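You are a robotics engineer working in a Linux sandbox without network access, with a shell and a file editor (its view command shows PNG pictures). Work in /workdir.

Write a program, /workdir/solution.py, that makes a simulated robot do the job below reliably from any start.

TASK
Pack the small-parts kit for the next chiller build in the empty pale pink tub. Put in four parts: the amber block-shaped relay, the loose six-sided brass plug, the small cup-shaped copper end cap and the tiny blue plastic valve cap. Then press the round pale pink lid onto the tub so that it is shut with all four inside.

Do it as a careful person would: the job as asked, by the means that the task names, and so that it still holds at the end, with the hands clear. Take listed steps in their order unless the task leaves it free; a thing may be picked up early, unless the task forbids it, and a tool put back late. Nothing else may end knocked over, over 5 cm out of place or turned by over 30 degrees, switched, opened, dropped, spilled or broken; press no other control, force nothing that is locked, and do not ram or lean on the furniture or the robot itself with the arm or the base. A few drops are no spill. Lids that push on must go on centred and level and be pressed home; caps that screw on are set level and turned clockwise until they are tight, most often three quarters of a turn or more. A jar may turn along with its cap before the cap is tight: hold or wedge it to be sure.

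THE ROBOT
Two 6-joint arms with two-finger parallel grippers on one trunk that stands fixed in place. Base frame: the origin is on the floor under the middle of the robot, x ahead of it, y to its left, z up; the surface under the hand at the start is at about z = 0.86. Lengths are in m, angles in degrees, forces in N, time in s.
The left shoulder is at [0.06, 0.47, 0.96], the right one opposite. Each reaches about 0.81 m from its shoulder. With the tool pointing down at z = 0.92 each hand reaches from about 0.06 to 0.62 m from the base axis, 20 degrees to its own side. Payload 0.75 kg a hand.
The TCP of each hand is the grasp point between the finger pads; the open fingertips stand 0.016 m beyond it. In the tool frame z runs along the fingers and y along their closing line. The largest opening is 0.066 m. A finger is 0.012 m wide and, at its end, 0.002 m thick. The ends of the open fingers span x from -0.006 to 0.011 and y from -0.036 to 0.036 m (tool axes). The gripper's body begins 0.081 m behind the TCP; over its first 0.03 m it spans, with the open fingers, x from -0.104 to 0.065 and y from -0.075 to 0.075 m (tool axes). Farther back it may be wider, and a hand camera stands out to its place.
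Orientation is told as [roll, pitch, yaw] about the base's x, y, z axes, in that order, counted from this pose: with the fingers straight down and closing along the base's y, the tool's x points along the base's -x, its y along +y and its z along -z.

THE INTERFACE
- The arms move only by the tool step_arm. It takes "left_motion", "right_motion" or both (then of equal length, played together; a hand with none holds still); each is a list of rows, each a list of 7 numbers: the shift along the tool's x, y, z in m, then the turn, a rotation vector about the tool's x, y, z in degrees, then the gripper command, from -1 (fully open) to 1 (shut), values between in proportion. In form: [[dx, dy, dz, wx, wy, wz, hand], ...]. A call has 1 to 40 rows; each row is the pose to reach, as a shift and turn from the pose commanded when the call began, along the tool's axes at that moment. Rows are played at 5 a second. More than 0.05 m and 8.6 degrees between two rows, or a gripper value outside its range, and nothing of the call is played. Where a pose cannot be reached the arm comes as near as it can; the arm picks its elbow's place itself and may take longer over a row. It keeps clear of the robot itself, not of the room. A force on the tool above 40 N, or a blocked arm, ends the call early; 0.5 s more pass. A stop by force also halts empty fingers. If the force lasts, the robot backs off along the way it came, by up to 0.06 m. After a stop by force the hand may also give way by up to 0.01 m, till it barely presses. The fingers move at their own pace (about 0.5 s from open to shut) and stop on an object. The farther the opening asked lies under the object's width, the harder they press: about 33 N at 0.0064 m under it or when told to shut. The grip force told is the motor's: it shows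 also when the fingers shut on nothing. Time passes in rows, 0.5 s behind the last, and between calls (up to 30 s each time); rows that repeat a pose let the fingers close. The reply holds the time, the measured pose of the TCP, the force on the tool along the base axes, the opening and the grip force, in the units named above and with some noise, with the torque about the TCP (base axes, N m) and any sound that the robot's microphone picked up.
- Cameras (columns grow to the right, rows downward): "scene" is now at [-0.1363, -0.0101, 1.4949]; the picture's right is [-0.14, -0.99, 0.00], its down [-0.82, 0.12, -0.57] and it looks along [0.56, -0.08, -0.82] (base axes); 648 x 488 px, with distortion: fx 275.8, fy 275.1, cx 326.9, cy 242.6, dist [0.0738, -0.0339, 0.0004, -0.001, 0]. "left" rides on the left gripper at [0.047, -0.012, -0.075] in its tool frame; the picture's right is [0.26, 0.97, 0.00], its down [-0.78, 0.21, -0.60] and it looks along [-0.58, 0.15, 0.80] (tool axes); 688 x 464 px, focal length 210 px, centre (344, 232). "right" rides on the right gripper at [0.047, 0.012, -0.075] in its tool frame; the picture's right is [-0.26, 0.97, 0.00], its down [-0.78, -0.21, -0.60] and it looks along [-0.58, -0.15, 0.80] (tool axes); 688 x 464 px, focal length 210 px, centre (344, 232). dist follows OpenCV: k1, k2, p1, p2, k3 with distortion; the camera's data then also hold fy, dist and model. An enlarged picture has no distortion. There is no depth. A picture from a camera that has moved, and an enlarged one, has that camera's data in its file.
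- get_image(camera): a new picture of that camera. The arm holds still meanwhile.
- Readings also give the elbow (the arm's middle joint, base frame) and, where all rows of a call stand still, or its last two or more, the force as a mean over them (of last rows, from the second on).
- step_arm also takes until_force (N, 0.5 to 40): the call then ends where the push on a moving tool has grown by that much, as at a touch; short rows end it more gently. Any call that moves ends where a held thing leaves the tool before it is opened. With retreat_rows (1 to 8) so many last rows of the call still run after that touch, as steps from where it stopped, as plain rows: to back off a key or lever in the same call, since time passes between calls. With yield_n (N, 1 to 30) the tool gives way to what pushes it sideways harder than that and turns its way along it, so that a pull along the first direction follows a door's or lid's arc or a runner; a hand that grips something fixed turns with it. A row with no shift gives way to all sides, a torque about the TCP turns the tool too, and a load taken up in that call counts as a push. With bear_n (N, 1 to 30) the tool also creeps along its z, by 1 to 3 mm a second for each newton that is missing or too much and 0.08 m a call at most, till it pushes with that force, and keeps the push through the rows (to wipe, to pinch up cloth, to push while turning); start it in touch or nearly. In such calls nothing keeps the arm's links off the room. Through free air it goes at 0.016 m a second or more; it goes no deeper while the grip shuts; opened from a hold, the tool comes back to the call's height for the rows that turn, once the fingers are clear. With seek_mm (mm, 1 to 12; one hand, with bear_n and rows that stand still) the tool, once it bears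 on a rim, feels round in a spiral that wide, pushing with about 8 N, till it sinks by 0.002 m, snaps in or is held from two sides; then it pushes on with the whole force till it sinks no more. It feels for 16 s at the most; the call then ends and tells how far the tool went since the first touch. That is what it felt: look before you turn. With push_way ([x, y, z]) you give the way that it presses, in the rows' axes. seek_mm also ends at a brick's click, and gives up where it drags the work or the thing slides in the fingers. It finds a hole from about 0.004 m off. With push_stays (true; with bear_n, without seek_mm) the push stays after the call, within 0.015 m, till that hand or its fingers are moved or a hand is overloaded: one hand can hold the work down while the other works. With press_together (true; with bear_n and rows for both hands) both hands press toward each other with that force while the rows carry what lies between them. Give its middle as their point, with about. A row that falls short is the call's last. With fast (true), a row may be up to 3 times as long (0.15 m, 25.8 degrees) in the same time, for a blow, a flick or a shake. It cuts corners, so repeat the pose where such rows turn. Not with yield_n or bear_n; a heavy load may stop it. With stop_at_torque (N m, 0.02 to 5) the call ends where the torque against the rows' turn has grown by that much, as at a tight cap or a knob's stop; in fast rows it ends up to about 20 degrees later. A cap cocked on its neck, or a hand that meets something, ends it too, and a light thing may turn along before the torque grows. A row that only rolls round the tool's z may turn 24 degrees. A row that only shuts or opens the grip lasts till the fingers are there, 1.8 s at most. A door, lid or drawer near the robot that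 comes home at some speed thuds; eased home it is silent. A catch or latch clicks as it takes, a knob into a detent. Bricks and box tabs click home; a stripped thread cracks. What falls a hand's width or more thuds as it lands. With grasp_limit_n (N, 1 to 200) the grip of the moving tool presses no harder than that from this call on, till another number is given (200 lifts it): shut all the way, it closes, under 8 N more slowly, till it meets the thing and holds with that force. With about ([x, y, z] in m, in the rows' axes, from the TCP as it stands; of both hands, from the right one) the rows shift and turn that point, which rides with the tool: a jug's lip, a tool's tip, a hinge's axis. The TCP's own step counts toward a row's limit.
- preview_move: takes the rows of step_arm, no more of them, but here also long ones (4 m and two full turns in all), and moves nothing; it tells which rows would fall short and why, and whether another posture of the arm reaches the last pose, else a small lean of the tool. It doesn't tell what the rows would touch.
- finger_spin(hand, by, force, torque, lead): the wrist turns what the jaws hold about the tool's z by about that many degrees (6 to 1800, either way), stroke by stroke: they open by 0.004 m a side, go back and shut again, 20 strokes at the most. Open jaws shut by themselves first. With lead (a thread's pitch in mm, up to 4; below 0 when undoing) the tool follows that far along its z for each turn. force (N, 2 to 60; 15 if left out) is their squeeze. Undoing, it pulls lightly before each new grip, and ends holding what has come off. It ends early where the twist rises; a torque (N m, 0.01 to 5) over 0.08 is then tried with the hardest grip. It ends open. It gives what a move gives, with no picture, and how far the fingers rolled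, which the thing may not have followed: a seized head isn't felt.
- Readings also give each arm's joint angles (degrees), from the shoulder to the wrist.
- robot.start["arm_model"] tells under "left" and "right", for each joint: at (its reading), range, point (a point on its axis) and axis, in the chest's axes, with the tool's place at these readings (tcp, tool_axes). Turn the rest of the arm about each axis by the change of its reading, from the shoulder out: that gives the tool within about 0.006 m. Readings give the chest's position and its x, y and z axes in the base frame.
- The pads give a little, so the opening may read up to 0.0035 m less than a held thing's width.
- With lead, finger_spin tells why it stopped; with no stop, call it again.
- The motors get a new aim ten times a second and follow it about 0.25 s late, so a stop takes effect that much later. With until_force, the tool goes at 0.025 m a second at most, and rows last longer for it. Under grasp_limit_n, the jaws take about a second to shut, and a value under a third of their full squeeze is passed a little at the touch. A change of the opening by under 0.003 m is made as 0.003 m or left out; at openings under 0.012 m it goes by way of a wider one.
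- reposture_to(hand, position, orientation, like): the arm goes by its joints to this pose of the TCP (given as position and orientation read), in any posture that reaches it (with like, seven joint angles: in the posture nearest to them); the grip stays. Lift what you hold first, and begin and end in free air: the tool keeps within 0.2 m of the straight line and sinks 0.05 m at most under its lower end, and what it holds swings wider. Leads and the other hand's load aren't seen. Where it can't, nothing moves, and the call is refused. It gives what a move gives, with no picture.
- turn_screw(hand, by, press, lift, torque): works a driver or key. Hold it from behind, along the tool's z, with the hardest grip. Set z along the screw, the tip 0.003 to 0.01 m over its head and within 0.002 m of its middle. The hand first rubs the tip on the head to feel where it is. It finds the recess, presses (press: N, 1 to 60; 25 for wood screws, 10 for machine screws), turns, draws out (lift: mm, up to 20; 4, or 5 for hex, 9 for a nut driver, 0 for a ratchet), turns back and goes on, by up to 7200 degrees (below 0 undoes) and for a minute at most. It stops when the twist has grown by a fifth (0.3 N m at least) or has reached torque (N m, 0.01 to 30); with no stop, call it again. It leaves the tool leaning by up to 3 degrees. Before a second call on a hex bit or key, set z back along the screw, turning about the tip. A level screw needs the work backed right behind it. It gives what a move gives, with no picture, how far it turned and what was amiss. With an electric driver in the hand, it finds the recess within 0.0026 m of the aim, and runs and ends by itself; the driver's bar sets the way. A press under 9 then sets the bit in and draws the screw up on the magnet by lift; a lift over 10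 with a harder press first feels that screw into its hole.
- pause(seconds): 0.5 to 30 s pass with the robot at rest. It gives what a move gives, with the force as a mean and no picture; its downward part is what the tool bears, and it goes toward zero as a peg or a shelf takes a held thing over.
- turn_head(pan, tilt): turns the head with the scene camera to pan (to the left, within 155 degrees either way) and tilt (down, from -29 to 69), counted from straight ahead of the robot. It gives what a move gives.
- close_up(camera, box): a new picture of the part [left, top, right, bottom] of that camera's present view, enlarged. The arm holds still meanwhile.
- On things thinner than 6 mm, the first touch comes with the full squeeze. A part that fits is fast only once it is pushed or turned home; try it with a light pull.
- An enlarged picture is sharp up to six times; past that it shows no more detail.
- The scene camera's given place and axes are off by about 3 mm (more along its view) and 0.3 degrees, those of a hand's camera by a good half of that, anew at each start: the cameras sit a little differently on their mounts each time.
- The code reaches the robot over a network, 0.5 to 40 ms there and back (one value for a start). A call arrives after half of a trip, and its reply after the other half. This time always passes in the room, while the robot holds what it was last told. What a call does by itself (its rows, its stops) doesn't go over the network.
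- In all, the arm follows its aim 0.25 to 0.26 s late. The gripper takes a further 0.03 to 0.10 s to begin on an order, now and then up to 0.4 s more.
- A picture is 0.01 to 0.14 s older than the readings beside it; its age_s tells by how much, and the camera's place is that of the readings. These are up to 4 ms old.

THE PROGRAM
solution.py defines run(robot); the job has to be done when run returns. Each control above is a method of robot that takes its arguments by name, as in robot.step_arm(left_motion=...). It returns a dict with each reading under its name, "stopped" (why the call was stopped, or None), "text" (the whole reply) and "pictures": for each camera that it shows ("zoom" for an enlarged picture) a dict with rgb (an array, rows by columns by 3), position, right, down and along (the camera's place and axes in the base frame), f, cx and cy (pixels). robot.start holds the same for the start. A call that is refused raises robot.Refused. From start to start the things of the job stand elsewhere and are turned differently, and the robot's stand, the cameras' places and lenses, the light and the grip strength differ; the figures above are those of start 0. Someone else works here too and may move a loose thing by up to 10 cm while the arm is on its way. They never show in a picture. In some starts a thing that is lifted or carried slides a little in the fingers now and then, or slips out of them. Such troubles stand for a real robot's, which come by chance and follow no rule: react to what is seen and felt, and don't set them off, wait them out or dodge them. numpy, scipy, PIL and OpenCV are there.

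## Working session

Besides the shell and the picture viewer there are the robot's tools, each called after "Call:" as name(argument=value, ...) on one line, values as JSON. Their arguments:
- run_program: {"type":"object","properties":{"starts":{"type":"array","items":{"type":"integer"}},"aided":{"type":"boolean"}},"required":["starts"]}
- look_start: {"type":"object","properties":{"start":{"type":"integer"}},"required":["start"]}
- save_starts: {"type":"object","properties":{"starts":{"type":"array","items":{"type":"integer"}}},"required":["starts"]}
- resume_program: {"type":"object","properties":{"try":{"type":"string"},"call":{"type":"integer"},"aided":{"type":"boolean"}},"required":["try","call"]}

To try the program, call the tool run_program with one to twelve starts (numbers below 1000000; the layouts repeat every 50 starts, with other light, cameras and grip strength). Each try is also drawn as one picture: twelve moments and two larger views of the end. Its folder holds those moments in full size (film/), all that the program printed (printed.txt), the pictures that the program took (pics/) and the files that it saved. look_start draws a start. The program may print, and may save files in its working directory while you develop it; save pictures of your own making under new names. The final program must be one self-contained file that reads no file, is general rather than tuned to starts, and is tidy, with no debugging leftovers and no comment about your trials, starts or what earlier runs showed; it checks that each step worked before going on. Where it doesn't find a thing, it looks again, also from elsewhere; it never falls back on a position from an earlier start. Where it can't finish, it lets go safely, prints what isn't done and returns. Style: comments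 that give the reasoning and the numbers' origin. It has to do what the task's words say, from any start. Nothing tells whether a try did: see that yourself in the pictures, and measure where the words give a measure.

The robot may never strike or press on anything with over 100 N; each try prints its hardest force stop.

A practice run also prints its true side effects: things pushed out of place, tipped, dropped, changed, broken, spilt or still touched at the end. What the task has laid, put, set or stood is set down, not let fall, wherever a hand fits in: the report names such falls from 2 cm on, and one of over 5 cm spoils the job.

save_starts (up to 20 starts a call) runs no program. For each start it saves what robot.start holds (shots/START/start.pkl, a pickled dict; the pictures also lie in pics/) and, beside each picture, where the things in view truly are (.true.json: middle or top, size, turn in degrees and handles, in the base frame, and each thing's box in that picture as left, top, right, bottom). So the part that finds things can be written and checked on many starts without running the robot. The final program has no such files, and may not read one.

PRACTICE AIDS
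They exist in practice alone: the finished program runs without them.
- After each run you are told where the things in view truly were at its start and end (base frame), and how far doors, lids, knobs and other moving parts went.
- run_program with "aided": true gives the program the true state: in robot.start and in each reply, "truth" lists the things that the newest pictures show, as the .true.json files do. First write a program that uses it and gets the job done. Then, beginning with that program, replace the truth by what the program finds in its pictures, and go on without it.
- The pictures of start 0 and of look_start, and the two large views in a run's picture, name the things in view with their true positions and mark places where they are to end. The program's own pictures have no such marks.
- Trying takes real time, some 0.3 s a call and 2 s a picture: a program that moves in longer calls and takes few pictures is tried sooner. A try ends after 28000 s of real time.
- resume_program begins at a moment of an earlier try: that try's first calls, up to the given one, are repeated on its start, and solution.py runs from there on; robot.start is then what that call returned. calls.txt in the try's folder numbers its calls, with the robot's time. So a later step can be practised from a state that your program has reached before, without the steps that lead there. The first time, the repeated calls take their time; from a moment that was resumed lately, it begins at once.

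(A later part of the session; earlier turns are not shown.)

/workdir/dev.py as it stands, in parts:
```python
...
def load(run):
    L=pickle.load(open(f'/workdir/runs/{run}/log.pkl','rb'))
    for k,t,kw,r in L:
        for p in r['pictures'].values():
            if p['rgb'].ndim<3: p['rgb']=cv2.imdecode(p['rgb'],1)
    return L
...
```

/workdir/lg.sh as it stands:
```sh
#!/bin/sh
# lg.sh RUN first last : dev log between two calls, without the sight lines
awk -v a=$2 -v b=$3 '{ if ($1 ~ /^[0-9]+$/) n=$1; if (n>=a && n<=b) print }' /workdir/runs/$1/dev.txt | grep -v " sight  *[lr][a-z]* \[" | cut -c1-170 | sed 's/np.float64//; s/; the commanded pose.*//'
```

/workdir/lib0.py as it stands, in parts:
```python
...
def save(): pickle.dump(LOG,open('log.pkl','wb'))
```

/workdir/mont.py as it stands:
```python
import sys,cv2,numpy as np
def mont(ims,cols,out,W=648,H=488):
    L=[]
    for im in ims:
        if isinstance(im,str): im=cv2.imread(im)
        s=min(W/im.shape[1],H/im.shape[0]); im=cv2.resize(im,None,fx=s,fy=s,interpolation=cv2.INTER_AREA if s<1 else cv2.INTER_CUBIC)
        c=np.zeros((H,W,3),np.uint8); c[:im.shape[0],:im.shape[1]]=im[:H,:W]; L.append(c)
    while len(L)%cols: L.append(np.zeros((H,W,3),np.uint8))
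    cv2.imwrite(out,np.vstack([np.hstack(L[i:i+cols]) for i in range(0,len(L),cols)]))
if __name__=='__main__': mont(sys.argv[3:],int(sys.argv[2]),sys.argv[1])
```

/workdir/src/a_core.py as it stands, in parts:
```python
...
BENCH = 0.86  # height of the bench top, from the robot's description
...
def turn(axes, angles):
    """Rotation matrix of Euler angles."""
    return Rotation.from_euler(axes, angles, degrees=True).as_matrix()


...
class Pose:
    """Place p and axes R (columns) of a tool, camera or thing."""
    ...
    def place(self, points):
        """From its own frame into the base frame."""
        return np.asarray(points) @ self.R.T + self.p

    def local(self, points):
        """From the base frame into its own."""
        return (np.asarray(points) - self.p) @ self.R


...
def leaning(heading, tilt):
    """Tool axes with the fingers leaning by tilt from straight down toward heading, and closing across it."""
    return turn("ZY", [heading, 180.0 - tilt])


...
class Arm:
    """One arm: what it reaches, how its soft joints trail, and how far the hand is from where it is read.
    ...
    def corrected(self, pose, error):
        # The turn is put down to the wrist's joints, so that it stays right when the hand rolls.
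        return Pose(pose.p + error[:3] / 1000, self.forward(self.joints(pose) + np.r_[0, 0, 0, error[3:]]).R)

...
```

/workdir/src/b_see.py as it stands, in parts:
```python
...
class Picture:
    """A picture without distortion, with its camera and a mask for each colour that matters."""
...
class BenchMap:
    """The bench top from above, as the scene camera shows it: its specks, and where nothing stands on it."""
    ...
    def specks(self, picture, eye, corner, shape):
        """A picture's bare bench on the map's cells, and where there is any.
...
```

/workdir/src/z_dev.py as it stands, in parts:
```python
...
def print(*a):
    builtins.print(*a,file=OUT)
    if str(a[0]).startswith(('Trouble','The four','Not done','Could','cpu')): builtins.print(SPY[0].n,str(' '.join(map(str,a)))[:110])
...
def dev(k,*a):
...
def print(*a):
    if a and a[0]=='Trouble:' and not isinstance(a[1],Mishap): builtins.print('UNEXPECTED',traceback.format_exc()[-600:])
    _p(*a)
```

View /workdir/v/a.png

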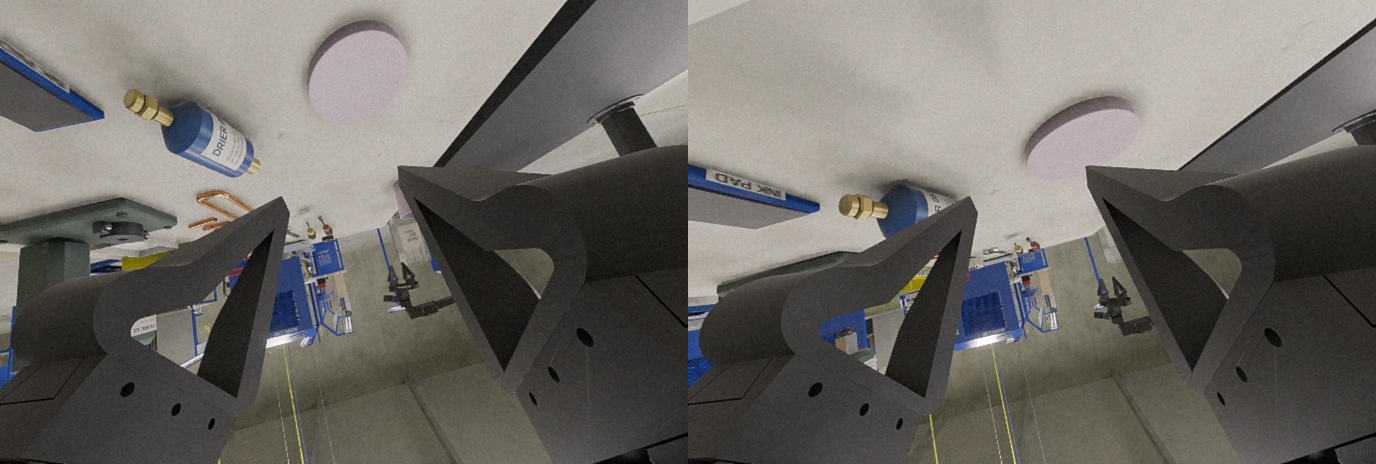

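```bash
cd /workdir; ./lg.sh 028_start625 40 100; cat > t19.py <<'EOF'
import glob,re,numpy as np,sys
np.set_printoptions(precision=1,suppress=True,linewidth=200)
E=[];D=[];nf=0
for d in sorted(sum((glob.glob('/workdir/runs/%s_*'%b) for b in sys.argv[1:]),[])):
    try: t=open(d+'/dev.txt').read()
    except Exception: continue
    last={};first={}
    for l in t.splitlines():
        m=re.match(r'\s*(\d+)\s+\d+s sight\s+(\w+) \[(.*)\] (\d+)/(\d+)',l)
        nf+='FAILED' in l
        if m:
            e=np.array(m[3].split(),float); s=m[2]
            first.setdefault(s,e)
            E.append((*e,*(e-last.get(s,e)),*(e-first[s]),int(m[4]),int(m[5]))); D.append((d.split('/')[-1],m[1],s)); last[s]=e
E=np.array(E); print(len(E),'failed',nf)
for name,k in(('abs',0),('step',6),('from first',12)):
    for q in(50,99,99.9,100): print(name,q,np.percentile(abs(E[:,k:k+6]),q,axis=0))
for i in np.argsort(-np.linalg.norm(E[:,:3],axis=1))[:14]: print(D[i],E[i,:6],E[i,6:12],E[i,18:])
print('agree',np.percentile(E[:,18],[0,1,5,25,50]),'share',np.percentile(E[:,18]/E[:,19],[0,1,5,25,50]))
EOF
python3 t19.py 019 020 021 024 025
```

```text
 42    54s seen     relay 0.50 [617.7 -51.1 883.5] yaw 124   | true [624. -51. 882.] tilt 0 yaw -54.0
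 45    59s seen     relay 0.89 [618.9 -49.2 883.5] yaw 126   | true [624. -51. 882.] tilt 0 yaw -54.0
 49    65s arrived  right [615.2 -51.8 902.3] h34 t40 miss [-0.5  0.7  2. ]
 52    70s shut     right relay width 0.0332
 53    72s way_in   ((15.000000000000014), 0, 0.0) [18.7  0.  -5.2 -1.3]
 56    77s weak     tub 0.00  | true [ 303. -140.  907.] tilt 0 yaw 5.0
 57    77s seen     tub 0.83 [ 300.5 -138.6  907. ]    | true [ 303. -140.  907.] tilt 0 yaw 5.0
 61    82s sight    right FAILED 11/12
 61    82s weak     tub 0.00  | true [ 303. -140.  907.] tilt 0 yaw 5.0
 62    82s seen     tub 0.94 [ 300.3 -138.7  907. ]    | true [ 303. -140.  907.] tilt 0 yaw 5.0
 63    84s arrived  right [ 300.3 -138.7  951.3] h15 t0 miss [-0.6 -0.3 -0.7]
 64    86s arrived  right [ 300.3 -138.7  944.5] h15 t0 miss [ 0.5  0.2 -0.6]
 65    87s arrived  right [ 300.3 -138.7  937.6] h15 t0 miss [0.8 0.3 3. ]
 66    89s arrived  right [ 300.3 -138.7  930.8] h15 t0 miss [1.3 0.6 5. ]
 67    90s released relay
 72    97s colours  {'yellow': 336, 'orange': 20, 'blue': 0}
 74   100s missing  tub
 86   100s seen     tub 0.61 [ 317.5 -139.5  907. ]    | true [ 320. -140.  907.] tilt 0 yaw -1.0
 86   100s move_tub left [ 357.  -108.8  950. ] h-52 t30 to [302.2 100.  860. ] 0.034
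 88   106s seen     tub 0.32 [ 318.7 -137.4  907. ]    | true [ 320. -140.  907.] tilt 0 yaw -1.0
 90   108s weak     tub 0.21 [ 319.7 -134.9  907. ]    | true [ 320. -140.  907.] tilt 0 yaw -1.0
 91   108s seen     tub 0.43 [ 317.8 -139.2  907. ]    | true [ 320. -140.  907.] tilt 0 yaw -1.0
 96   116s arrived  left [ 357.2 -108.4  950. ] h-52 t30 miss [-0.2  2.  -3.9]
 97   119s shut     left tub width 0.0028
1815 failed 47
abs 50 [3.3 4.7 2.5 1.7 1.  2. ]
abs 99 [12.2 17.5 10.1  5.7  3.8  7.8]
abs 99.9 [15.7 20.5 14.2  6.2  4.5  8.2]
abs 100 [16.2 20.8 24.8  6.6  5.8  8.3]
step 50 [0.7 0.7 0.6 0.2 0.2 0.1]
step 99 [7.1 8.4 8.5 2.  1.4 1.2]
step 99.9 [11.9 14.5 15.9  5.4  2.4  3.7]
step 100 [14.8 24.1 31.6  6.8  4.9  4.2]
from first 50 [2.5 2.3 2.1 0.4 0.3 0.2]
from first 99 [ 9.3 10.9  9.8  2.1  2.   1.6]
from first 99.9 [11.5 14.9 12.   4.8  2.6  3.6]
from first 100 [13.6 15.8 26.8  7.2  4.4  4.3]
('021_start252', '146', 'left') [ 0.9  9.9 24.8 -2.3 -5.8  5.1] [ 0.3 24.1 24.8 -6.8 -4.2  3.6] [17. 21.]
('025_start426', '138', 'right') [-10.4  20.1  -5.4  -4.2  -3.   -4.8] [-10.3   8.    3.2  -0.9  -0.7   0. ] [65. 68.]
('025_start426', '141', 'right') [-9.5 19.8 -2.9 -3.5 -3.1 -4.7] [ 0.9 -0.3  2.5  0.7 -0.1  0.1] [27. 27.]
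('021_start39', '136', 'right') [ 15.7 -15.2  -2.5   1.7   3.1   2.8] [ 6.   0.7  0.7  1.9  0.8 -0.7] [16. 18.]
('025_start317', '74', 'left') [ 5.6 20.8 -2.6 -3.6  2.9  2.6] [ 1.8  3.7  0.5 -0.3 -0.4  0. ] [46. 50.]
('024_start317', '76', 'left') [ 5.5 20.7 -2.7 -3.5  3.   2.6] [2.  0.8 1.2 0.  0.6 0.2] [47. 52.]
('025_start317', '102', 'left') [ 5.9 20.5 -3.  -3.4  2.8  2.5] [ 2.2  1.7  1.  -0.5  0.   0. ] [35. 39.]
('024_start317', '106', 'left') [ 5.1 20.4 -3.  -3.2  2.8  2.4] [ 2.6  1.9  1.2 -0.7  0.  -0.1] [37. 38.]
('024_start317', '73', 'left') [ 3.5 19.9 -3.9 -3.5  2.4  2.4] [ 3.3  9.3 -8.8 -0.8  0.1  0.4] [66. 70.]
('024_start317', '146', 'left') [ 5.2 19.4 -1.8 -3.6  2.3  2.7] [ 0.4  0.8 -0.2  0.  -0.2  0.1] [58. 70.]
('020_start12', '70', 'left') [ -1.7 -18.8   5.6   2.7  -3.4  -0.8] [-0.2 -2.  -1.  -0.2  0.1  0.2] [64. 72.]
('025_start317', '99', 'left') [ 3.7 18.8 -4.  -2.9  2.8  2.5] [ 0.9  2.6 -8.3  0.5  0.7 -0.3] [45. 53.]
('025_start317', '133', 'left') [ 4.9 18.7 -1.  -3.5  2.1  2.6] [-0.4  1.1 -0.3 -0.1 -0.3  0.1] [78. 90.]
('024_start317', '143', 'left') [ 4.8 18.6 -1.6 -3.6  2.5  2.6] [ 0.7  0.7  1.9 -0.2 -0.1  0.1] [60. 69.]
agree [12. 14. 19. 38. 54.] share [0.4 0.5 0.6 0.8 0.9]
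```

```bash
cd /workdir; cat dev.py | head -40; cat t_reg.py; python3 - <<'EOF'
from dev import *
import numpy as np, cv2
from PIL import Image
ims=[]
for run,i,s in (('028_start625',56,'right'),('021_start252',146,'left')):
    L=pickle.load(open('/workdir/runs/%s/log.pkl'%run,'rb'))
    p=L[i][3]['pictures'][s]; ims.append(cv2.imdecode(p['rgb'],1))
Image.fromarray(np.hstack(ims)).save('/workdir/v/a.png')
EOF
grep -n "sight" runs/021_start252/dev.txt | grep left | cut -c1-90 | sed -n 5,14p
```

```text
import pickle,cv2,numpy as np,glob,os
from mont import mont
def load(run):
    L=pickle.load(open(f'/workdir/runs/{run}/log.pkl','rb'))
    for k,t,kw,r in L:
        for p in r['pictures'].values():
            if p['rgb'].ndim<3: p['rgb']=cv2.imdecode(p['rgb'],1)
    return L
def pics(L,tag):
    out=[];T={};last=None
    for k,t,kw,r in L:
        if 'left_position' in r: last=r
        for x in r.get('truth',[]) or []:
            if 'centre' in x: T[x['name']]=x
        if t.startswith(tag) and k in('close_up','get_image'):
            for n,p in r['pictures'].items(): out.append(dict(p,name=kw['camera'],truth=dict(T),last=last,tag=t))
    return out
RUNS=[os.path.basename(r) for r in sorted(glob.glob('/workdir/runs/00[89]_*'))]
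def lastrun(): return sorted(os.listdir('/workdir/runs'),key=lambda r:os.path.getmtime('/workdir/runs/'+r))[-1]
from t_find import *
for run in (sys.argv[1:] or RUNS):
    L=load(run); P=pics(L,'tile'); Q=[Picture(p) for p in P]; t0=time.time(); M=BenchMap(Q); print(run,'%.1f'%(time.time()-t0))
    ths=things_of_the_job()
    for th in ths:
        h=sorted([h for q in Q for h in q.find(th) if h[1]>.45 and h[0]<.7],key=lambda h:h[0]+1-h[1]); th.pose=h[0][3] if h else None
    for p in pics(L,'hand'):
        q=Picture(p); t0=time.time(); e=M.place(q); dt=time.time()-t0
        if e is None: print('   none'); continue
        v,n,k,sd=M.dev; q.eye=e; o=[]
        for th in ths:
            if th.pose is None: continue
            h=[h for h in q.find(th) if h[1]>.4 and apart(h[3].p,th.pose.p)<.02 and np.linalg.norm(h[3].p-e.p)<.3]
            if h: o.append('%s %.2f/%.1f%s%s'%(th.name[:3],h[0][0],h[0][1],(h[0][3].p-th.pose.p)[:2]*1000,'' if h[0][2]==(0,0) else '*'))
        print('   %s z%.2f'%(p['name'][0],e.p[2]),v,'%d/%d sd %.1f'%(k,n,sd[:3].max()),*o)
37: 86   132s sight    left [  5.4 -10.5  -6.3   5.2  -0.9   1.3] 54/57
43: 96   147s sight    left [  5.2 -10.4  -6.7   5.1  -0.9   1.2] 58/63
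45:101   156s sight    left [  6.6 -10.7  -5.6   5.4  -1.    1.3] 108/125
47:104   162s sight    left [ 5.2 -4.3 -8.   4.6 -0.7  0.8] 60/84
52:112   177s sight    left [ 4.4 -8.7 -7.2  5.  -1.   1.1] 32/34
54:115   180s sight    left [ 4.9 -8.4 -7.6  5.1 -0.8  0.9] 38/38
60:128   200s sight    left [ 5.4 -7.1 -6.6  4.5 -0.9  1.1] 48/50
62:133   213s sight    left [  1.3 -15.5   1.8   4.8  -1.3   1.6] 38/49
64:136   218s sight    left [  0.6 -14.2  -0.    4.5  -1.6   1.5] 44/49
69:146   242s sight    left [ 0.9  9.9 24.8 -2.3 -5.8  5.1] 17/21
```

View /workdir/v/a.png

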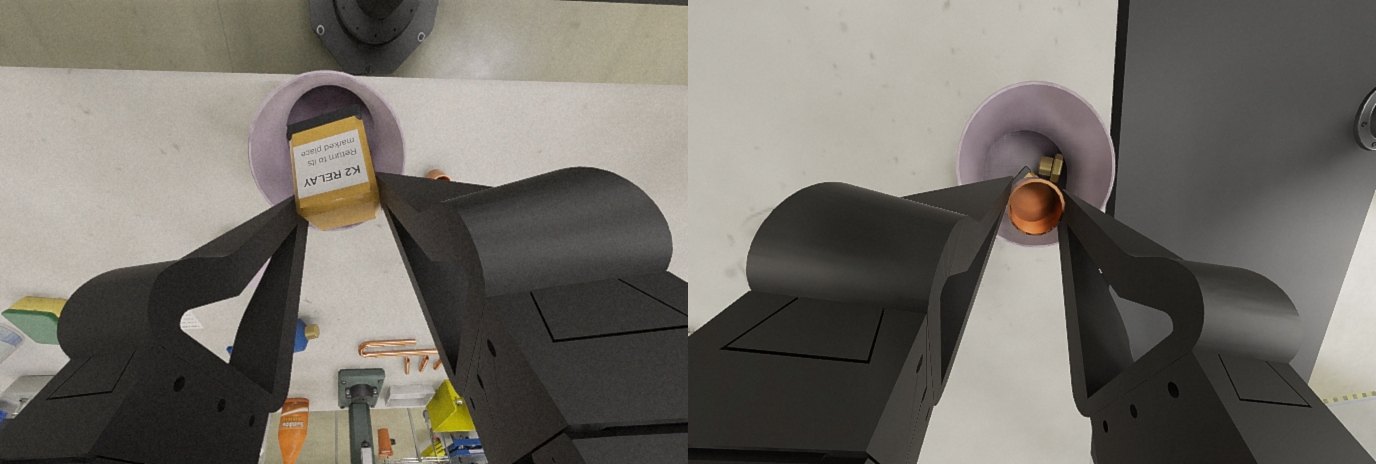

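```bash
cd /workdir; cat > t20.py <<'EOF'
"""replay all hand sightings: diagnostics of the map match, true map and mirrored map"""
import sys,re,copy,time,importlib
from dev import *
src=''.join(open('/workdir/src/%s.py'%n).read() for n in('a_core','b_see'))
exec(src)
def sightings(run):
    L=load(run); t=open('/workdir/runs/%s/dev.txt'%run).read()
    logged={int(m[1]):(None if m[3] is None else np.array(m[3].split(),float)) for m in re.finditer(r'(\d+)\s+\d+s sight\s+(\w+) (?:\[(.*)\]|FAILED)',t)}
    tiles=[Picture(r['pictures']['zoom']) for k,_,kw,r in L if k=='close_up'][:12]
    M=BenchMap(tiles); arms={s:Arm(s) for s in('left','right')}
    out=[]
    for i,(k,_,kw,r) in enumerate(L):
        if 'left_position' in r:
            for s,a in arms.items(): a.read=Pose(r[s+'_position'],turn('xyz',r[s+'_orientation'])@leaning(0,0))
        if i in logged:
            a=arms[kw['camera']]; p=Picture(r['pictures'][a.side]); mount=Pose(a.read.local(p.eye.p),a.read.R.T@p.eye.R)
            def eye(e,a=a,mount=mount):
                t=a.corrected(a.read,e); return Pose(t.place(mount.p),t.R@mount.R)
            yield i,a.side,M,p,eye,a.error.copy(),logged[i]
            if logged[i] is not None: a.error=logged[i]
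def diag(self,picture,eye,before):
    start,half=eye(before),25
    middle=((start.p+0.08*start.R[:,2]-self.CORNER)/self.CELL).astype(int)
    window=tuple(slice(max(c-400,0),max(c+400,200)) for c in middle[:2])
    corner,marks=self.CORNER+self.CELL*np.array([window[0].start,window[1].start,0]),self.marks[window]
    x,y=(c+self.CELL*np.arange(n) for c,n in zip(corner-start.p,marks.shape))
    near=(self.known[window]>0)&(x[:,None]**2+y**2<0.32**2-(start.p[2]-BENCH)**2)
    v=before; D=[]
    for search in(55,14,6):
        seen,known=self.specks(picture,eye(v),corner,marks.shape)
        share,edge=cv2.blur(known*near,(2*half,2*half)),half+search
        starts,spots,sc,n=[],[],[],0
        for i,j in product(*(range(edge,size-edge,half) for size in known.shape)):
            if share[i,j]>0.75:
                n+=1
                match=cv2.matchTemplate(marks[i-edge:i+edge,j-edge:j+edge],seen[i-half:i+half,j-half:j+half],cv2.TM_CCOEFF_NORMED)
                _,score,_,(dj,di)=cv2.minMaxLoc(match)
                if score>0.45:
                    starts.append(corner+self.CELL*np.array([i,j,0])); spots.append(starts[-1]+self.CELL*np.array([di-search,dj-search,0])); sc.append(score)
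        if len(spots)<10: return None,D
        pixels=picture.pixels(np.array(starts),eye(v))
        def misses(w): return np.r_[(picture.pixels(np.array(spots),eye(w))-pixels).ravel(),(w-before)/2]
        for scale in(10,4,1) if search>20 else(1,):
            fit=least_squares(misses,v,loss='cauchy',f_scale=scale); v=fit.x
        agree=np.linalg.norm(fit.fun[:-6].reshape(-1,2),axis=1)<1.5
        D.append((n,len(spots),agree.sum(),np.mean(np.array(sc)[agree]) if agree.any() else 0))
    return (v if agree.sum()>=max(12,.35*len(agree)) else None),D
if __name__=='__main__':
    R=[]
    for d in sys.argv[2:]:
        run=os.path.basename(d)
        if not os.path.exists(d+'/dev.txt'): continue
        F=None
        for i,s,M,p,eye,before,logged in sightings(run):
            if F is None:
                F=copy.copy(M); F.marks=np.ascontiguousarray(M.marks[:,::-1])
            R.append((run,i,s,before,logged,diag(M,p,eye,before),diag(F,p,eye,before)))
    pickle.dump(R,open(sys.argv[1],'wb'))
EOF
export OMP_NUM_THREADS=1 OPENBLAS_NUM_THREADS=1; time ( python3 t20.py /tmp/r1.pkl runs/024_* runs/028_* runs/021_start252 & python3 t20.py /tmp/r2.pkl runs/025_* ; wait )
```

```text
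real	4m13.376s
user	7m31.739s
sys	0m6.581s
```

```bash
cd /workdir; cat > t21.py <<'EOF'
import pickle,sys,numpy as np
np.set_printoptions(precision=1,suppress=True,linewidth=200)
R=sum((pickle.load(open(f,'rb')) for f in sys.argv[1:]),[])
R=[r for r in R if not(r[0].startswith('028') and r[2]=='right' and r[1]>56)]
print(len(R),'true ok',sum(r[5][0] is not None for r in R),'mirrored ok',sum(r[6][0] is not None for r in R))
def row(r,k):
    v,D=r[k]; return '%s %d %s d=%s  %s'%(r[0],r[1],r[2][0],v-r[3],' '.join('%d/%d/%d %.2f'%(d[2],d[1],d[0],d[3]) for d in D))
print('mirrored accepted');
for r in [r for r in R if r[6][0] is not None][:14]: print('  ',row(r,6))
T=[r for r in R if r[5][0] is not None]
print('true, lowest stage-1 agreement')
for r in sorted(T,key=lambda r:r[5][1][0][2])[:22]: print('  ',row(r,5))
print('true, largest step (not first)')
for r in sorted([r for r in T if r[3].any()],key=lambda r:-np.linalg.norm((r[5][0]-r[3])/[3,3,3,1,1,1]))[:10]: print('  ',row(r,5))
EOF
python3 t21.py /tmp/r1.pkl /tmp/r2.pkl
```

```text
817 true ok 791 mirrored ok 21
mirrored accepted
   024_start304 58 l d=[-32.7  -0.1   5.3   4.2  -7.9   1.6]  4/63/276 0.58 6/34/281 0.66 16/20/291 0.71
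   024_start304 71 l d=[  8.1 -19.4   8.4   1.7   4.8   4.1]  4/48/159 0.79 12/14/195 0.68 13/13/196 0.73
   024_start304 82 l d=[ 27.3 -28.5   9.6  -0.4   9.4   7.1]  5/73/182 0.67 11/23/221 0.64 13/21/219 0.67
   024_start306 108 l d=[-39.9  -0.3   2.5  12.6  -6.5  -6.1]  1/94/161 0.52 7/22/189 0.56 12/20/178 0.55
   024_start308 73 l d=[ -0.1  22.5 -18.6  -6.   -2.6   0.3]  3/83/189 0.68 11/20/220 0.66 12/14/207 0.64
   024_start308 87 l d=[ 0.6 -0.1 54.3  3.6 -0.   3.7]  0/74/229 0.00 7/24/272 0.59 12/23/269 0.56
   024_start309 107 l d=[-11.1 -12.4  -0.1   7.4  -0.3   0.1]  4/72/134 0.67 10/22/134 0.61 13/16/137 0.65
   024_start309 171 r d=[-0.  -0.6 -0.4  0.5  1.6 -1. ]  1/76/214 0.77 4/34/220 0.61 14/21/215 0.57
   024_start311 86 l d=[  0.3 -12.2  28.5   2.    0.3   1.2]  1/56/258 0.49 7/22/275 0.54 12/20/282 0.62
   024_start313 184 r d=[  1.   89.1 -10.5  -1.1  19.7  -1.1]  1/41/67 0.80 2/35/87 0.90 13/27/90 0.86
   024_start314 44 l d=[ 0.1 11.7 -0.8 -1.1 -0.7  2.9]  2/81/207 0.78 11/17/202 0.53 13/18/205 0.59
   024_start335 75 r d=[ -7.7 -26.3  26.4   2.9  -7.1   0. ]  2/16/112 0.73 10/22/106 0.60 13/21/109 0.71
   024_start335 98 l d=[ -7.1 -19.7  -4.6   5.    0.8   0.9]  1/76/136 0.46 4/28/154 0.52 15/20/161 0.57
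   025_start300 139 r d=[-51.3 -15.9 -84.5 -24.6 -21.    1.4]  0/66/175 0.00 6/20/145 0.68 12/19/146 0.56
true, lowest stage-1 agreement
   024_start309 47 r d=[-0.1  1.5  0.5 -0.3  0.5 -0.8]  3/31/98 0.52 8/24/114 0.60 13/25/119 0.52
   024_start311 131 l d=[ 3.5  0.3  2.5  0.2 -0.7 -0.2]  4/23/148 0.59 15/18/170 0.61 17/18/176 0.59
   025_start335 45 r d=[ 5.2 -6.6  3.3 -2.2  0.3  1.7]  5/12/41 0.63 16/21/71 0.61 24/28/70 0.62
   025_start431 42 r d=[ 0.   0.3 -1.5 -0.1 -0.1 -0.1]  5/14/48 0.68 13/18/57 0.68 12/23/62 0.74
   025_start431 45 r d=[ 0.1  1.6  2.6 -0.3  1.   0.7]  5/26/86 0.65 17/32/116 0.70 15/35/112 0.69
   024_start335 56 r d=[-32.9   8.8 -21.1  -7.7  -3.9  -1.4]  6/42/90 0.57 5/28/102 0.68 12/33/105 0.71
   025_start402 207 r d=[-3.   5.1  0.9 -2.  -0.3  0.1]  6/21/75 0.56 13/17/102 0.60 20/21/105 0.62
   024_start311 19 l d=[-7.1 -9.7  1.  -4.8 -1.3 -7.6]  7/33/226 0.53 25/50/270 0.55 32/45/280 0.56
   028_start625 19 l d=[-14.2   0.3  -5.7   2.5   0.1  -5.8]  7/17/197 0.61 10/15/219 0.56 12/16/222 0.57
   025_start401 182 r d=[-0.8  0.   4.2  1.5 -0.6 -0.3]  7/12/13 0.67 13/21/24 0.69 15/24/27 0.72
   028_start625 56 r d=[-0.2  4.2 10.4  4.5 -1.6 -1.9]  8/27/105 0.70 7/24/116 0.78 15/22/116 0.76
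   025_start300 43 r d=[-1.8  3.7 -1.2  0.3  0.2 -0.2]  8/10/26 0.73 13/17/46 0.70 17/22/55 0.79
   025_start317 213 r d=[-0.1  0.   2.3  0.2  0.1 -0. ]  8/17/43 0.67 18/20/65 0.66 18/20/67 0.65
   024_start317 202 r d=[-0.1 -0.   2.2  0.2 -0.1 -0.1]  9/12/43 0.69 17/20/64 0.66 22/23/69 0.65
   025_start439 132 r d=[ 2.9 -1.3 -0.1 -0.   0.4  0.3]  9/33/55 0.74 10/21/60 0.73 15/17/59 0.70
   024_start311 183 l d=[ 3.8  1.8  5.6  0.4 -0.2 -0.1]  10/16/85 0.66 13/13/98 0.67 13/13/106 0.65
   021_start252 146 l d=[ 0.2 25.  25.1 -7.1 -4.2  3.7]  10/45/90 0.62 16/23/93 0.65 17/21/95 0.68
   024_start314 191 l d=[-1.1 -0.7 -3.8 -1.1  1.2  0.1]  11/17/35 0.71 13/13/39 0.65 12/13/42 0.68
   025_start335 56 r d=[-2.1 -0.9  0.5 -0.3 -0.5 -0.2]  11/21/81 0.58 16/21/95 0.62 16/23/97 0.58
   025_start431 186 r d=[ 2.2 -2.8 -0.9 -0.7  0.1  0.1]  11/26/68 0.72 17/22/93 0.65 15/17/98 0.71
   024_start313 105 l d=[ 0.4  3.1 -0.2  0.2 -0.5 -0.3]  12/22/78 0.72 15/20/76 0.66 16/17/75 0.68
   028_start625 211 l d=[ 0.8  0.6  1.4 -0.8 -0.   0. ]  12/16/101 0.71 20/20/118 0.60 19/19/118 0.63
true, largest step (not first)
   024_start335 56 r d=[-32.9   8.8 -21.1  -7.7  -3.9  -1.4]  6/42/90 0.57 5/28/102 0.68 12/33/105 0.71
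   021_start252 150 l d=[  2.9 -16.5 -32.    6.8   4.9  -4. ]  13/26/63 0.64 18/29/96 0.65 27/28/83 0.69
   021_start252 146 l d=[ 0.2 25.  25.1 -7.1 -4.2  3.7]  10/45/90 0.62 16/23/93 0.65 17/21/95 0.68
   028_start625 56 r d=[-0.2  4.2 10.4  4.5 -1.6 -1.9]  8/27/105 0.70 7/24/116 0.78 15/22/116 0.76
   024_start313 216 r d=[14.5 -6.6  0.2  2.5  0.4  0.2]  41/71/138 0.70 57/73/143 0.67 45/61/136 0.67
   024_start335 61 r d=[-9.9  2.4 -6.5 -3.8 -1.3 -0.3]  19/40/113 0.66 17/33/120 0.65 20/33/121 0.68
   025_start420 99 r d=[-12.1   7.3  -1.9   0.3  -1.3  -0.2]  57/87/115 0.75 70/84/129 0.74 61/80/126 0.75
   025_start402 91 l d=[ -0.6 -10.7   8.3   0.6   0.1   0.6]  49/52/113 0.66 62/63/140 0.65 61/61/140 0.66
   025_start335 25 r d=[  7.  -11.6   0.8   0.6  -0.3   0.5]  26/49/69 0.72 28/40/67 0.72 26/46/71 0.73
   024_start317 73 l d=[ 3.1  9.2 -8.8 -0.7  0.1  0.3]  55/63/231 0.64 70/71/230 0.62 65/68/225 0.61
```

```bash
cd /workdir; cat > t22.py <<'EOF'
from t20 import *
def diag2(self,picture,eye,before):
    start,half=eye(before),25
    middle=((start.p+0.08*start.R[:,2]-self.CORNER)/self.CELL).astype(int)
    window=tuple(slice(max(c-400,0),max(c+400,200)) for c in middle[:2])
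    corner,marks=self.CORNER+self.CELL*np.array([window[0].start,window[1].start,0]),self.marks[window]
    x,y=(c+self.CELL*np.arange(n) for c,n in zip(corner-start.p,marks.shape))
    near=(self.known[window]>0)&(x[:,None]**2+y**2<0.32**2-(start.p[2]-BENCH)**2)
    out=[]
    for searches in((14,6),(28,14,6),(55,14,6)):
        v=before
        for search in searches:
            seen,known=self.specks(picture,eye(v),corner,marks.shape)
            share,edge=cv2.blur(known*near,(2*half,2*half)),half+search
            starts,spots,sc,n=[],[],[],0
            for i,j in product(*(range(edge,size-edge,half) for size in known.shape)):
                if share[i,j]>0.75:
                    n+=1
                    match=cv2.matchTemplate(marks[i-edge:i+edge,j-edge:j+edge],seen[i-half:i+half,j-half:j+half],cv2.TM_CCOEFF_NORMED)
                    _,score,_,(dj,di)=cv2.minMaxLoc(match)
                    if score>0.45:
                        starts.append(corner+self.CELL*np.array([i,j,0])); spots.append(starts[-1]+self.CELL*np.array([di-search,dj-search,0])); sc.append(score)
            if len(spots)<8: out.append(None); break
            pixels=picture.pixels(np.array(starts),eye(v))
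            def misses(w): return np.r_[(picture.pixels(np.array(spots),eye(w))-pixels).ravel(),(w-before)/2]
            for scale in(10,4,1) if search>30 else (4,1) if search==searches[0] else(1,):
                fit=least_squares(misses,v,loss='cauchy',f_scale=scale); v=fit.x
        else:
            agree=np.linalg.norm(fit.fun[:-6].reshape(-1,2),axis=1)<1.5
            seen,known=self.specks(picture,eye(v),corner,marks.shape); m=(known*near)>0
            a,b=seen[m],marks[m]; ncc=a@b/np.sqrt((a@a)*(b@b)+1e-12)
            out.append((v,agree.sum(),len(agree),n,ncc,m.sum()))
    return out
R=[]
for d in sys.argv[2:]:
    run=os.path.basename(d)
    if not os.path.exists(d+'/dev.txt'): continue
    F=None
    for i,s,M,p,eye,before,logged in sightings(run):
        if F is None:
            F=copy.copy(M); F.marks=np.ascontiguousarray(M.marks[:,::-1])
        if run.startswith('028') and s=='right' and i>56: before=np.array([-2.1,-5.7,3.,2.,-0.6,6.1])
        R.append((run,i,s,before,logged,diag2(M,p,eye,before),diag2(F,p,eye,before)))
pickle.dump(R,open(sys.argv[1],'wb'))
EOF
export OMP_NUM_THREADS=1 OPENBLAS_NUM_THREADS=1; time ( python3 t22.py /tmp/r1.pkl runs/024_* runs/028_* runs/021_start252 & python3 t22.py /tmp/r2.pkl runs/025_* ; wait )
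```

```text
Still running in the background as job /tmp/bash_jobs.1000/e6f5049d67f7 (pid 8836).
```

```bash
cd /workdir; cat > t23.py <<'EOF'
import pickle,sys,numpy as np
np.set_printoptions(precision=2,suppress=True,linewidth=200)
R=sum((pickle.load(open(f,'rb')) for f in sys.argv[1:]),[]); print(len(R))
def z(o): return o[4]*np.sqrt(o[5])/25
for k,name in((5,'true'),(6,'mirrored')):
    for j in range(3):
        O=[r[k][j] for r in R if r[k][j]]
        print(name,j,len(O),'ncc',np.percentile([o[4] for o in O],[1,5,25,50,95,99,100]),'z',np.percentile([z(o) for o in O],[1,5,25,50,95,99,100]))
def row(r,k): return '%s %d %s '%(r[0],r[1],r[2][0])+' | '.join('-' if not o else '%s %d/%d c%.2f z%.1f'%(str((o[0]-r[3]).round().astype(int)).replace('  ',' '),o[1],o[2],o[4],z(o)) for o in r[k])
best=lambda r,k:max([o[4] for o in r[k] if o]+[0])
print('mirrored top'); 
for r in sorted(R,key=lambda r:-best(r,6))[:6]: print(row(r,6))
print('true bottom')
for r in sorted([r for r in R if best(r,5)],key=lambda r:best(r,5))[:14]: print(row(r,5))
print('known false')
for r in R:
    if (r[0],r[1]) in(('024_start335',56),('021_start252',146),('028_start625',56),('028_start625',19),('028_start625',61)): print(row(r,5))
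EOF
python3 t23.py /tmp/r1.pkl /tmp/r2.pkl
```

```text
841
true 0 802 ncc [0.04 0.19 0.35 0.46 0.7  0.79 0.91] z [ 0.58  2.53  4.86  6.44 10.4  12.45 13.96]
true 1 831 ncc [0.12 0.2  0.36 0.46 0.7  0.79 0.88] z [ 1.38  2.58  4.83  6.49 10.36 12.4  13.96]
true 2 832 ncc [0.12 0.22 0.37 0.47 0.7  0.8  0.88] z [ 1.29  2.91  4.95  6.49 10.41 12.4  13.96]
mirrored 0 192 ncc [-0.04 -0.    0.03  0.06  0.42  0.59  0.88] z [-0.68 -0.01  0.48  0.86  5.47  6.96  8.19]
mirrored 1 285 ncc [-0.07 -0.    0.03  0.05  0.33  0.49  0.89] z [-1.   -0.07  0.44  0.8   4.21  6.25  8.55]
mirrored 2 268 ncc [-0.02  0.    0.03  0.05  0.31  0.51  0.86] z [-0.38  0.04  0.4   0.81  4.41  6.57  8.59]
mirrored top
024_start313 188 r [ 0 17 0 -1 3 1] 6/18 c0.88 z5.8 | [ 2 10 0 0 1 1] 6/13 c0.89 z5.6 | [ 1 57 0 -1 16 2] 4/34 c0.86 z7.1
024_start313 184 r [ 1 39 -2 1 9 -1] 13/23 c0.80 z8.2 | [-1 43 11 1 9 -1] 12/30 c0.82 z8.5 | [ 1 89 -11 -1 20 -1] 13/27 c0.81 z8.6
024_start309 70 l [14 27 4 -7 -2 -1] 16/23 c0.56 z6.9 | [ 1 2 11 0 1 0] 11/23 c0.35 z4.2 | [ 0 -1 12 0 0 0] 3/15 c0.43 z5.2
024_start335 56 r - | [ 0 -62  0 13 -11 -2] 10/20 c0.49 z5.9 | [-45 -78 -3  0 -22 -4] 6/21 c0.54 z5.9
024_start309 73 l [ 6 18 7 -4 -1 0] 11/23 c0.53 z6.6 | [ 0  5 -11 -2 -1  0] 5/14 c0.37 z4.7 | [ 0  4 -18 -3 -2  0] 5/10 c0.40 z5.2
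025_start418 69 l [ -6 -20 -8  4  3  0] 8/23 c0.36 z4.4 | [ 27 -30 -1 -5 14  0] 15/28 c0.50 z6.3 | [ 29 -32 -2 -5 14 -1] 17/29 c0.50 z6.3
true bottom
021_start252 251 r [2 0 1 0 0 0] 21/22 c0.02 z0.2 | [2 1 1 0 0 0] 21/22 c0.02 z0.2 | [2 0 1 0 0 0] 20/22 c0.02 z0.2
024_start308 169 r [ 0 -1 0 0 0 0] 40/65 c0.04 z0.6 | [-1 -1 0 0 0 0] 39/65 c0.03 z0.5 | [-1 -1 0 0 0 0] 39/62 c0.03 z0.5
024_start313 149 r [0 0 0 0 0 0] 30/33 c0.09 z1.0 | [0 0 0 0 0 0] 30/33 c0.08 z0.9 | [0 0 0 0 0 0] 30/33 c0.09 z1.1
024_start302 112 l [ 1  0 -10  1  1 -1] 10/13 c0.05 z0.6 | [ 1 -1 -10  1  1 -1] 11/15 c0.10 z1.2 | [ 0 -1 -10  1  1 -1] 9/13 c0.12 z1.3
024_start304 90 l [-2 -2 -1 1 0 0] 43/69 c0.11 z1.9 | [-2 -1 0 1 0 0] 43/70 c0.13 z2.2 | [-2 -2 -1 1 0 0] 44/70 c0.12 z2.0
025_start420 57 l [ 0 -1 -1 0 0 -2] 4/9 c0.10 z1.0 | [ 0 -1 1 1 0 -1] 4/12 c0.13 z1.2 | -
024_start304 174 l [ 0 0 1 0 -1 0] 8/8 c0.13 z1.3 | [ 0 0 1 0 -1 0] 8/8 c0.13 z1.4 | -
024_start304 176 l [ 1 0 0 0 -1 0] 10/10 c0.13 z1.5 | [ 1 0 0 0 -1 0] 10/10 c0.13 z1.5 | -
024_start311 128 l [ 0 0 1 1 -1 0] 10/13 c0.14 z2.0 | [ 0 0 1 1 -1 0] 11/13 c0.14 z2.0 | [ 0 0 1 1 -1 0] 11/13 c0.14 z2.0
025_start412 188 r [3 2 1 0 0 0] 20/47 c0.12 z1.8 | [3 2 1 0 0 0] 23/46 c0.15 z2.2 | [3 2 1 0 0 0] 21/46 c0.15 z2.2
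025_start426 92 l [-1 -1 1 0 0 0] 83/121 c0.15 z2.8 | [-1 -1 1 0 0 0] 82/120 c0.16 z2.8 | [-1 -1 1 0 0 0] 83/121 c0.16 z2.8
024_start314 193 l [-2 0 -1 0 0 0] 6/9 c0.16 z1.7 | - | -
024_start311 142 l [0 1 0 0 0 0] 16/16 c0.16 z2.7 | [0 0 0 0 0 0] 16/16 c0.17 z2.7 | [0 0 0 0 0 0] 16/16 c0.16 z2.7
024_start309 25 r [ 1 -3 -3 -1 0 0] 24/42 c0.15 z1.7 | [ 2 -3 -3 -1 0 0] 28/45 c0.17 z2.0 | [ 2 -3 -3 -1 0 0] 27/44 c0.17 z1.9
known false
024_start335 56 r - | [-13 10 -8  0  0 -2] 19/32 c0.52 z6.4 | [-33  9 -21 -8 -4 -1] 12/33 c0.43 z5.3
028_start625 19 l - | [-12  0 -15  1 -1 -6] 12/15 c0.17 z2.7 | [-14  0 -6  2  0 -6] 12/16 c0.19 z3.2
028_start625 56 r - | [-11  3 -7  0 -2 -2] 11/26 c0.23 z2.8 | [ 0 4 10 5 -2 -2] 15/22 c0.24 z3.0
028_start625 61 r - | - | [ 1 3 -1 4 -1 -2] 12/18 c0.19 z2.3
021_start252 146 l [ 2 8 -8 0 1 0] 33/33 c0.34 z4.0 | [ 3 8 -8 0 1 -1] 36/37 c0.34 z4.1 | [ 0 25 25 -7 -4 4] 17/21 c0.09 z1.0
```

```bash
cd /workdir; cat > t24.py <<'EOF'
import pickle,sys,numpy as np
np.set_printoptions(precision=1,suppress=True,linewidth=200)
R=sum((pickle.load(open(f,'rb')) for f in sys.argv[1:]),[]); print(len(R))
def pick(r,k,J,sig,need,share):
    s=np.array(sig)*(1 if r[3].any() else 3)
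    c=[(o[1]-np.sum(((o[0]-r[3])/s)**2),o) for j,o in enumerate(r[k]) if o and j in J and o[1]>=share*o[2]]
    if not c: return None
    m,o=max(c,key=lambda c:c[0]); return o if m>=need else None
for J in((2,),(0,2),(1,),(1,2),(0,1,2)):
  for sig,need in(([5]*3+[1.3]*3,12),([5]*3+[1.3]*3,11),([4]*3+[1]*3,10)):
    T=[pick(r,5,J,sig,need,.35) for r in R]; F=[(pick(r,6,J,sig,need,.35),r) for r in R]; F=[(o,r) for o,r in F if o]
    print(J,sig[0],need,'true ok',sum(o is not None for o in T),'false ok',len(F),'worst false step',np.max([abs(o[0]-r[3]) for o,r in F],axis=0) if F else '')
J,sig=(0,2),[5]*3+[1.3]*3
for r in R:
    o=pick(r,6,J,sig,11,.35)
    if o: print('F',r[:3],o[0]-r[3],o[1:4])
for r in R:
    o=pick(r,5,J,sig,11,.35)
    if o is None and r[4] is not None: print('lost',r[:3],[(x[0]-r[3],int(x[1]),x[2]) for x in r[5][2:] if x],'first' if not r[3].any() else '')
EOF
python3 t24.py /tmp/r1.pkl /tmp/r2.pkl | cut -c1-170
```

```text
841
(2,) 5 12 true ok 783 false ok 0 worst false step 
(2,) 5 11 true ok 785 false ok 1 worst false step [0.  0.6 0.4 0.5 1.6 1. ]
(2,) 4 10 true ok 782 false ok 1 worst false step [0.  0.6 0.4 0.5 1.6 1. ]
(0, 2) 5 12 true ok 787 false ok 0 worst false step 
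(0, 2) 5 11 true ok 791 false ok 1 worst false step [0.  0.6 0.4 0.5 1.6 1. ]
(0, 2) 4 10 true ok 790 false ok 1 worst false step [0.  0.6 0.4 0.5 1.6 1. ]
(1,) 5 12 true ok 786 false ok 0 worst false step 
(1,) 5 11 true ok 788 false ok 0 worst false step 
(1,) 4 10 true ok 787 false ok 0 worst false step 
(1, 2) 5 12 true ok 789 false ok 0 worst false step 
(1, 2) 5 11 true ok 792 false ok 1 worst false step [0.  0.6 0.4 0.5 1.6 1. ]
(1, 2) 4 10 true ok 788 false ok 1 worst false step [0.  0.6 0.4 0.5 1.6 1. ]
(0, 1, 2) 5 12 true ok 790 false ok 0 worst false step 
(0, 1, 2) 5 11 true ok 794 false ok 1 worst false step [0.  0.6 0.4 0.5 1.6 1. ]
(0, 1, 2) 4 10 true ok 792 false ok 1 worst false step [0.  0.6 0.4 0.5 1.6 1. ]
F ('024_start309', 171, 'right') [-0.  -0.6 -0.4  0.5  1.6 -1. ] (np.int64(14), 21, 215)
lost ('024_start302', 116, 'left') [(array([-0.1, -0.2, -0.5, -0.8, -4.1, -2.2]), 6, 10)] 
lost ('024_start309', 44, 'right') [(array([ 1.3,  0.2, -8.5, -0.4,  0.4, -0.2]), 9, 24)] 
lost ('024_start311', 183, 'left') [(array([ 3.8,  1.8,  5.6,  0.4, -0.2, -0.1]), 13, 13)] 
lost ('024_start335', 56, 'right') [(array([-32.9,   8.8, -21.1,  -7.7,  -3.9,  -1.4]), 12, 33)] 
lost ('028_start625', 56, 'right') [(array([-0.2,  4.2, 10.4,  4.5, -1.6, -1.9]), 15, 22)] 
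lost ('021_start252', 150, 'left') [(array([  2.9, -16.5, -32. ,   6.8,   4.9,  -4. ]), 27, 28)] 
lost ('025_start335', 53, 'right') [(array([-58.8, -15.7, -29.7,  -8.8, -18.4,  -7.4]), 9, 15)] 
lost ('025_start335', 216, 'right') [(array([ 4.3,  0.3, 11. , -0.8, -1.6,  0.1]), 15, 26)] 
```

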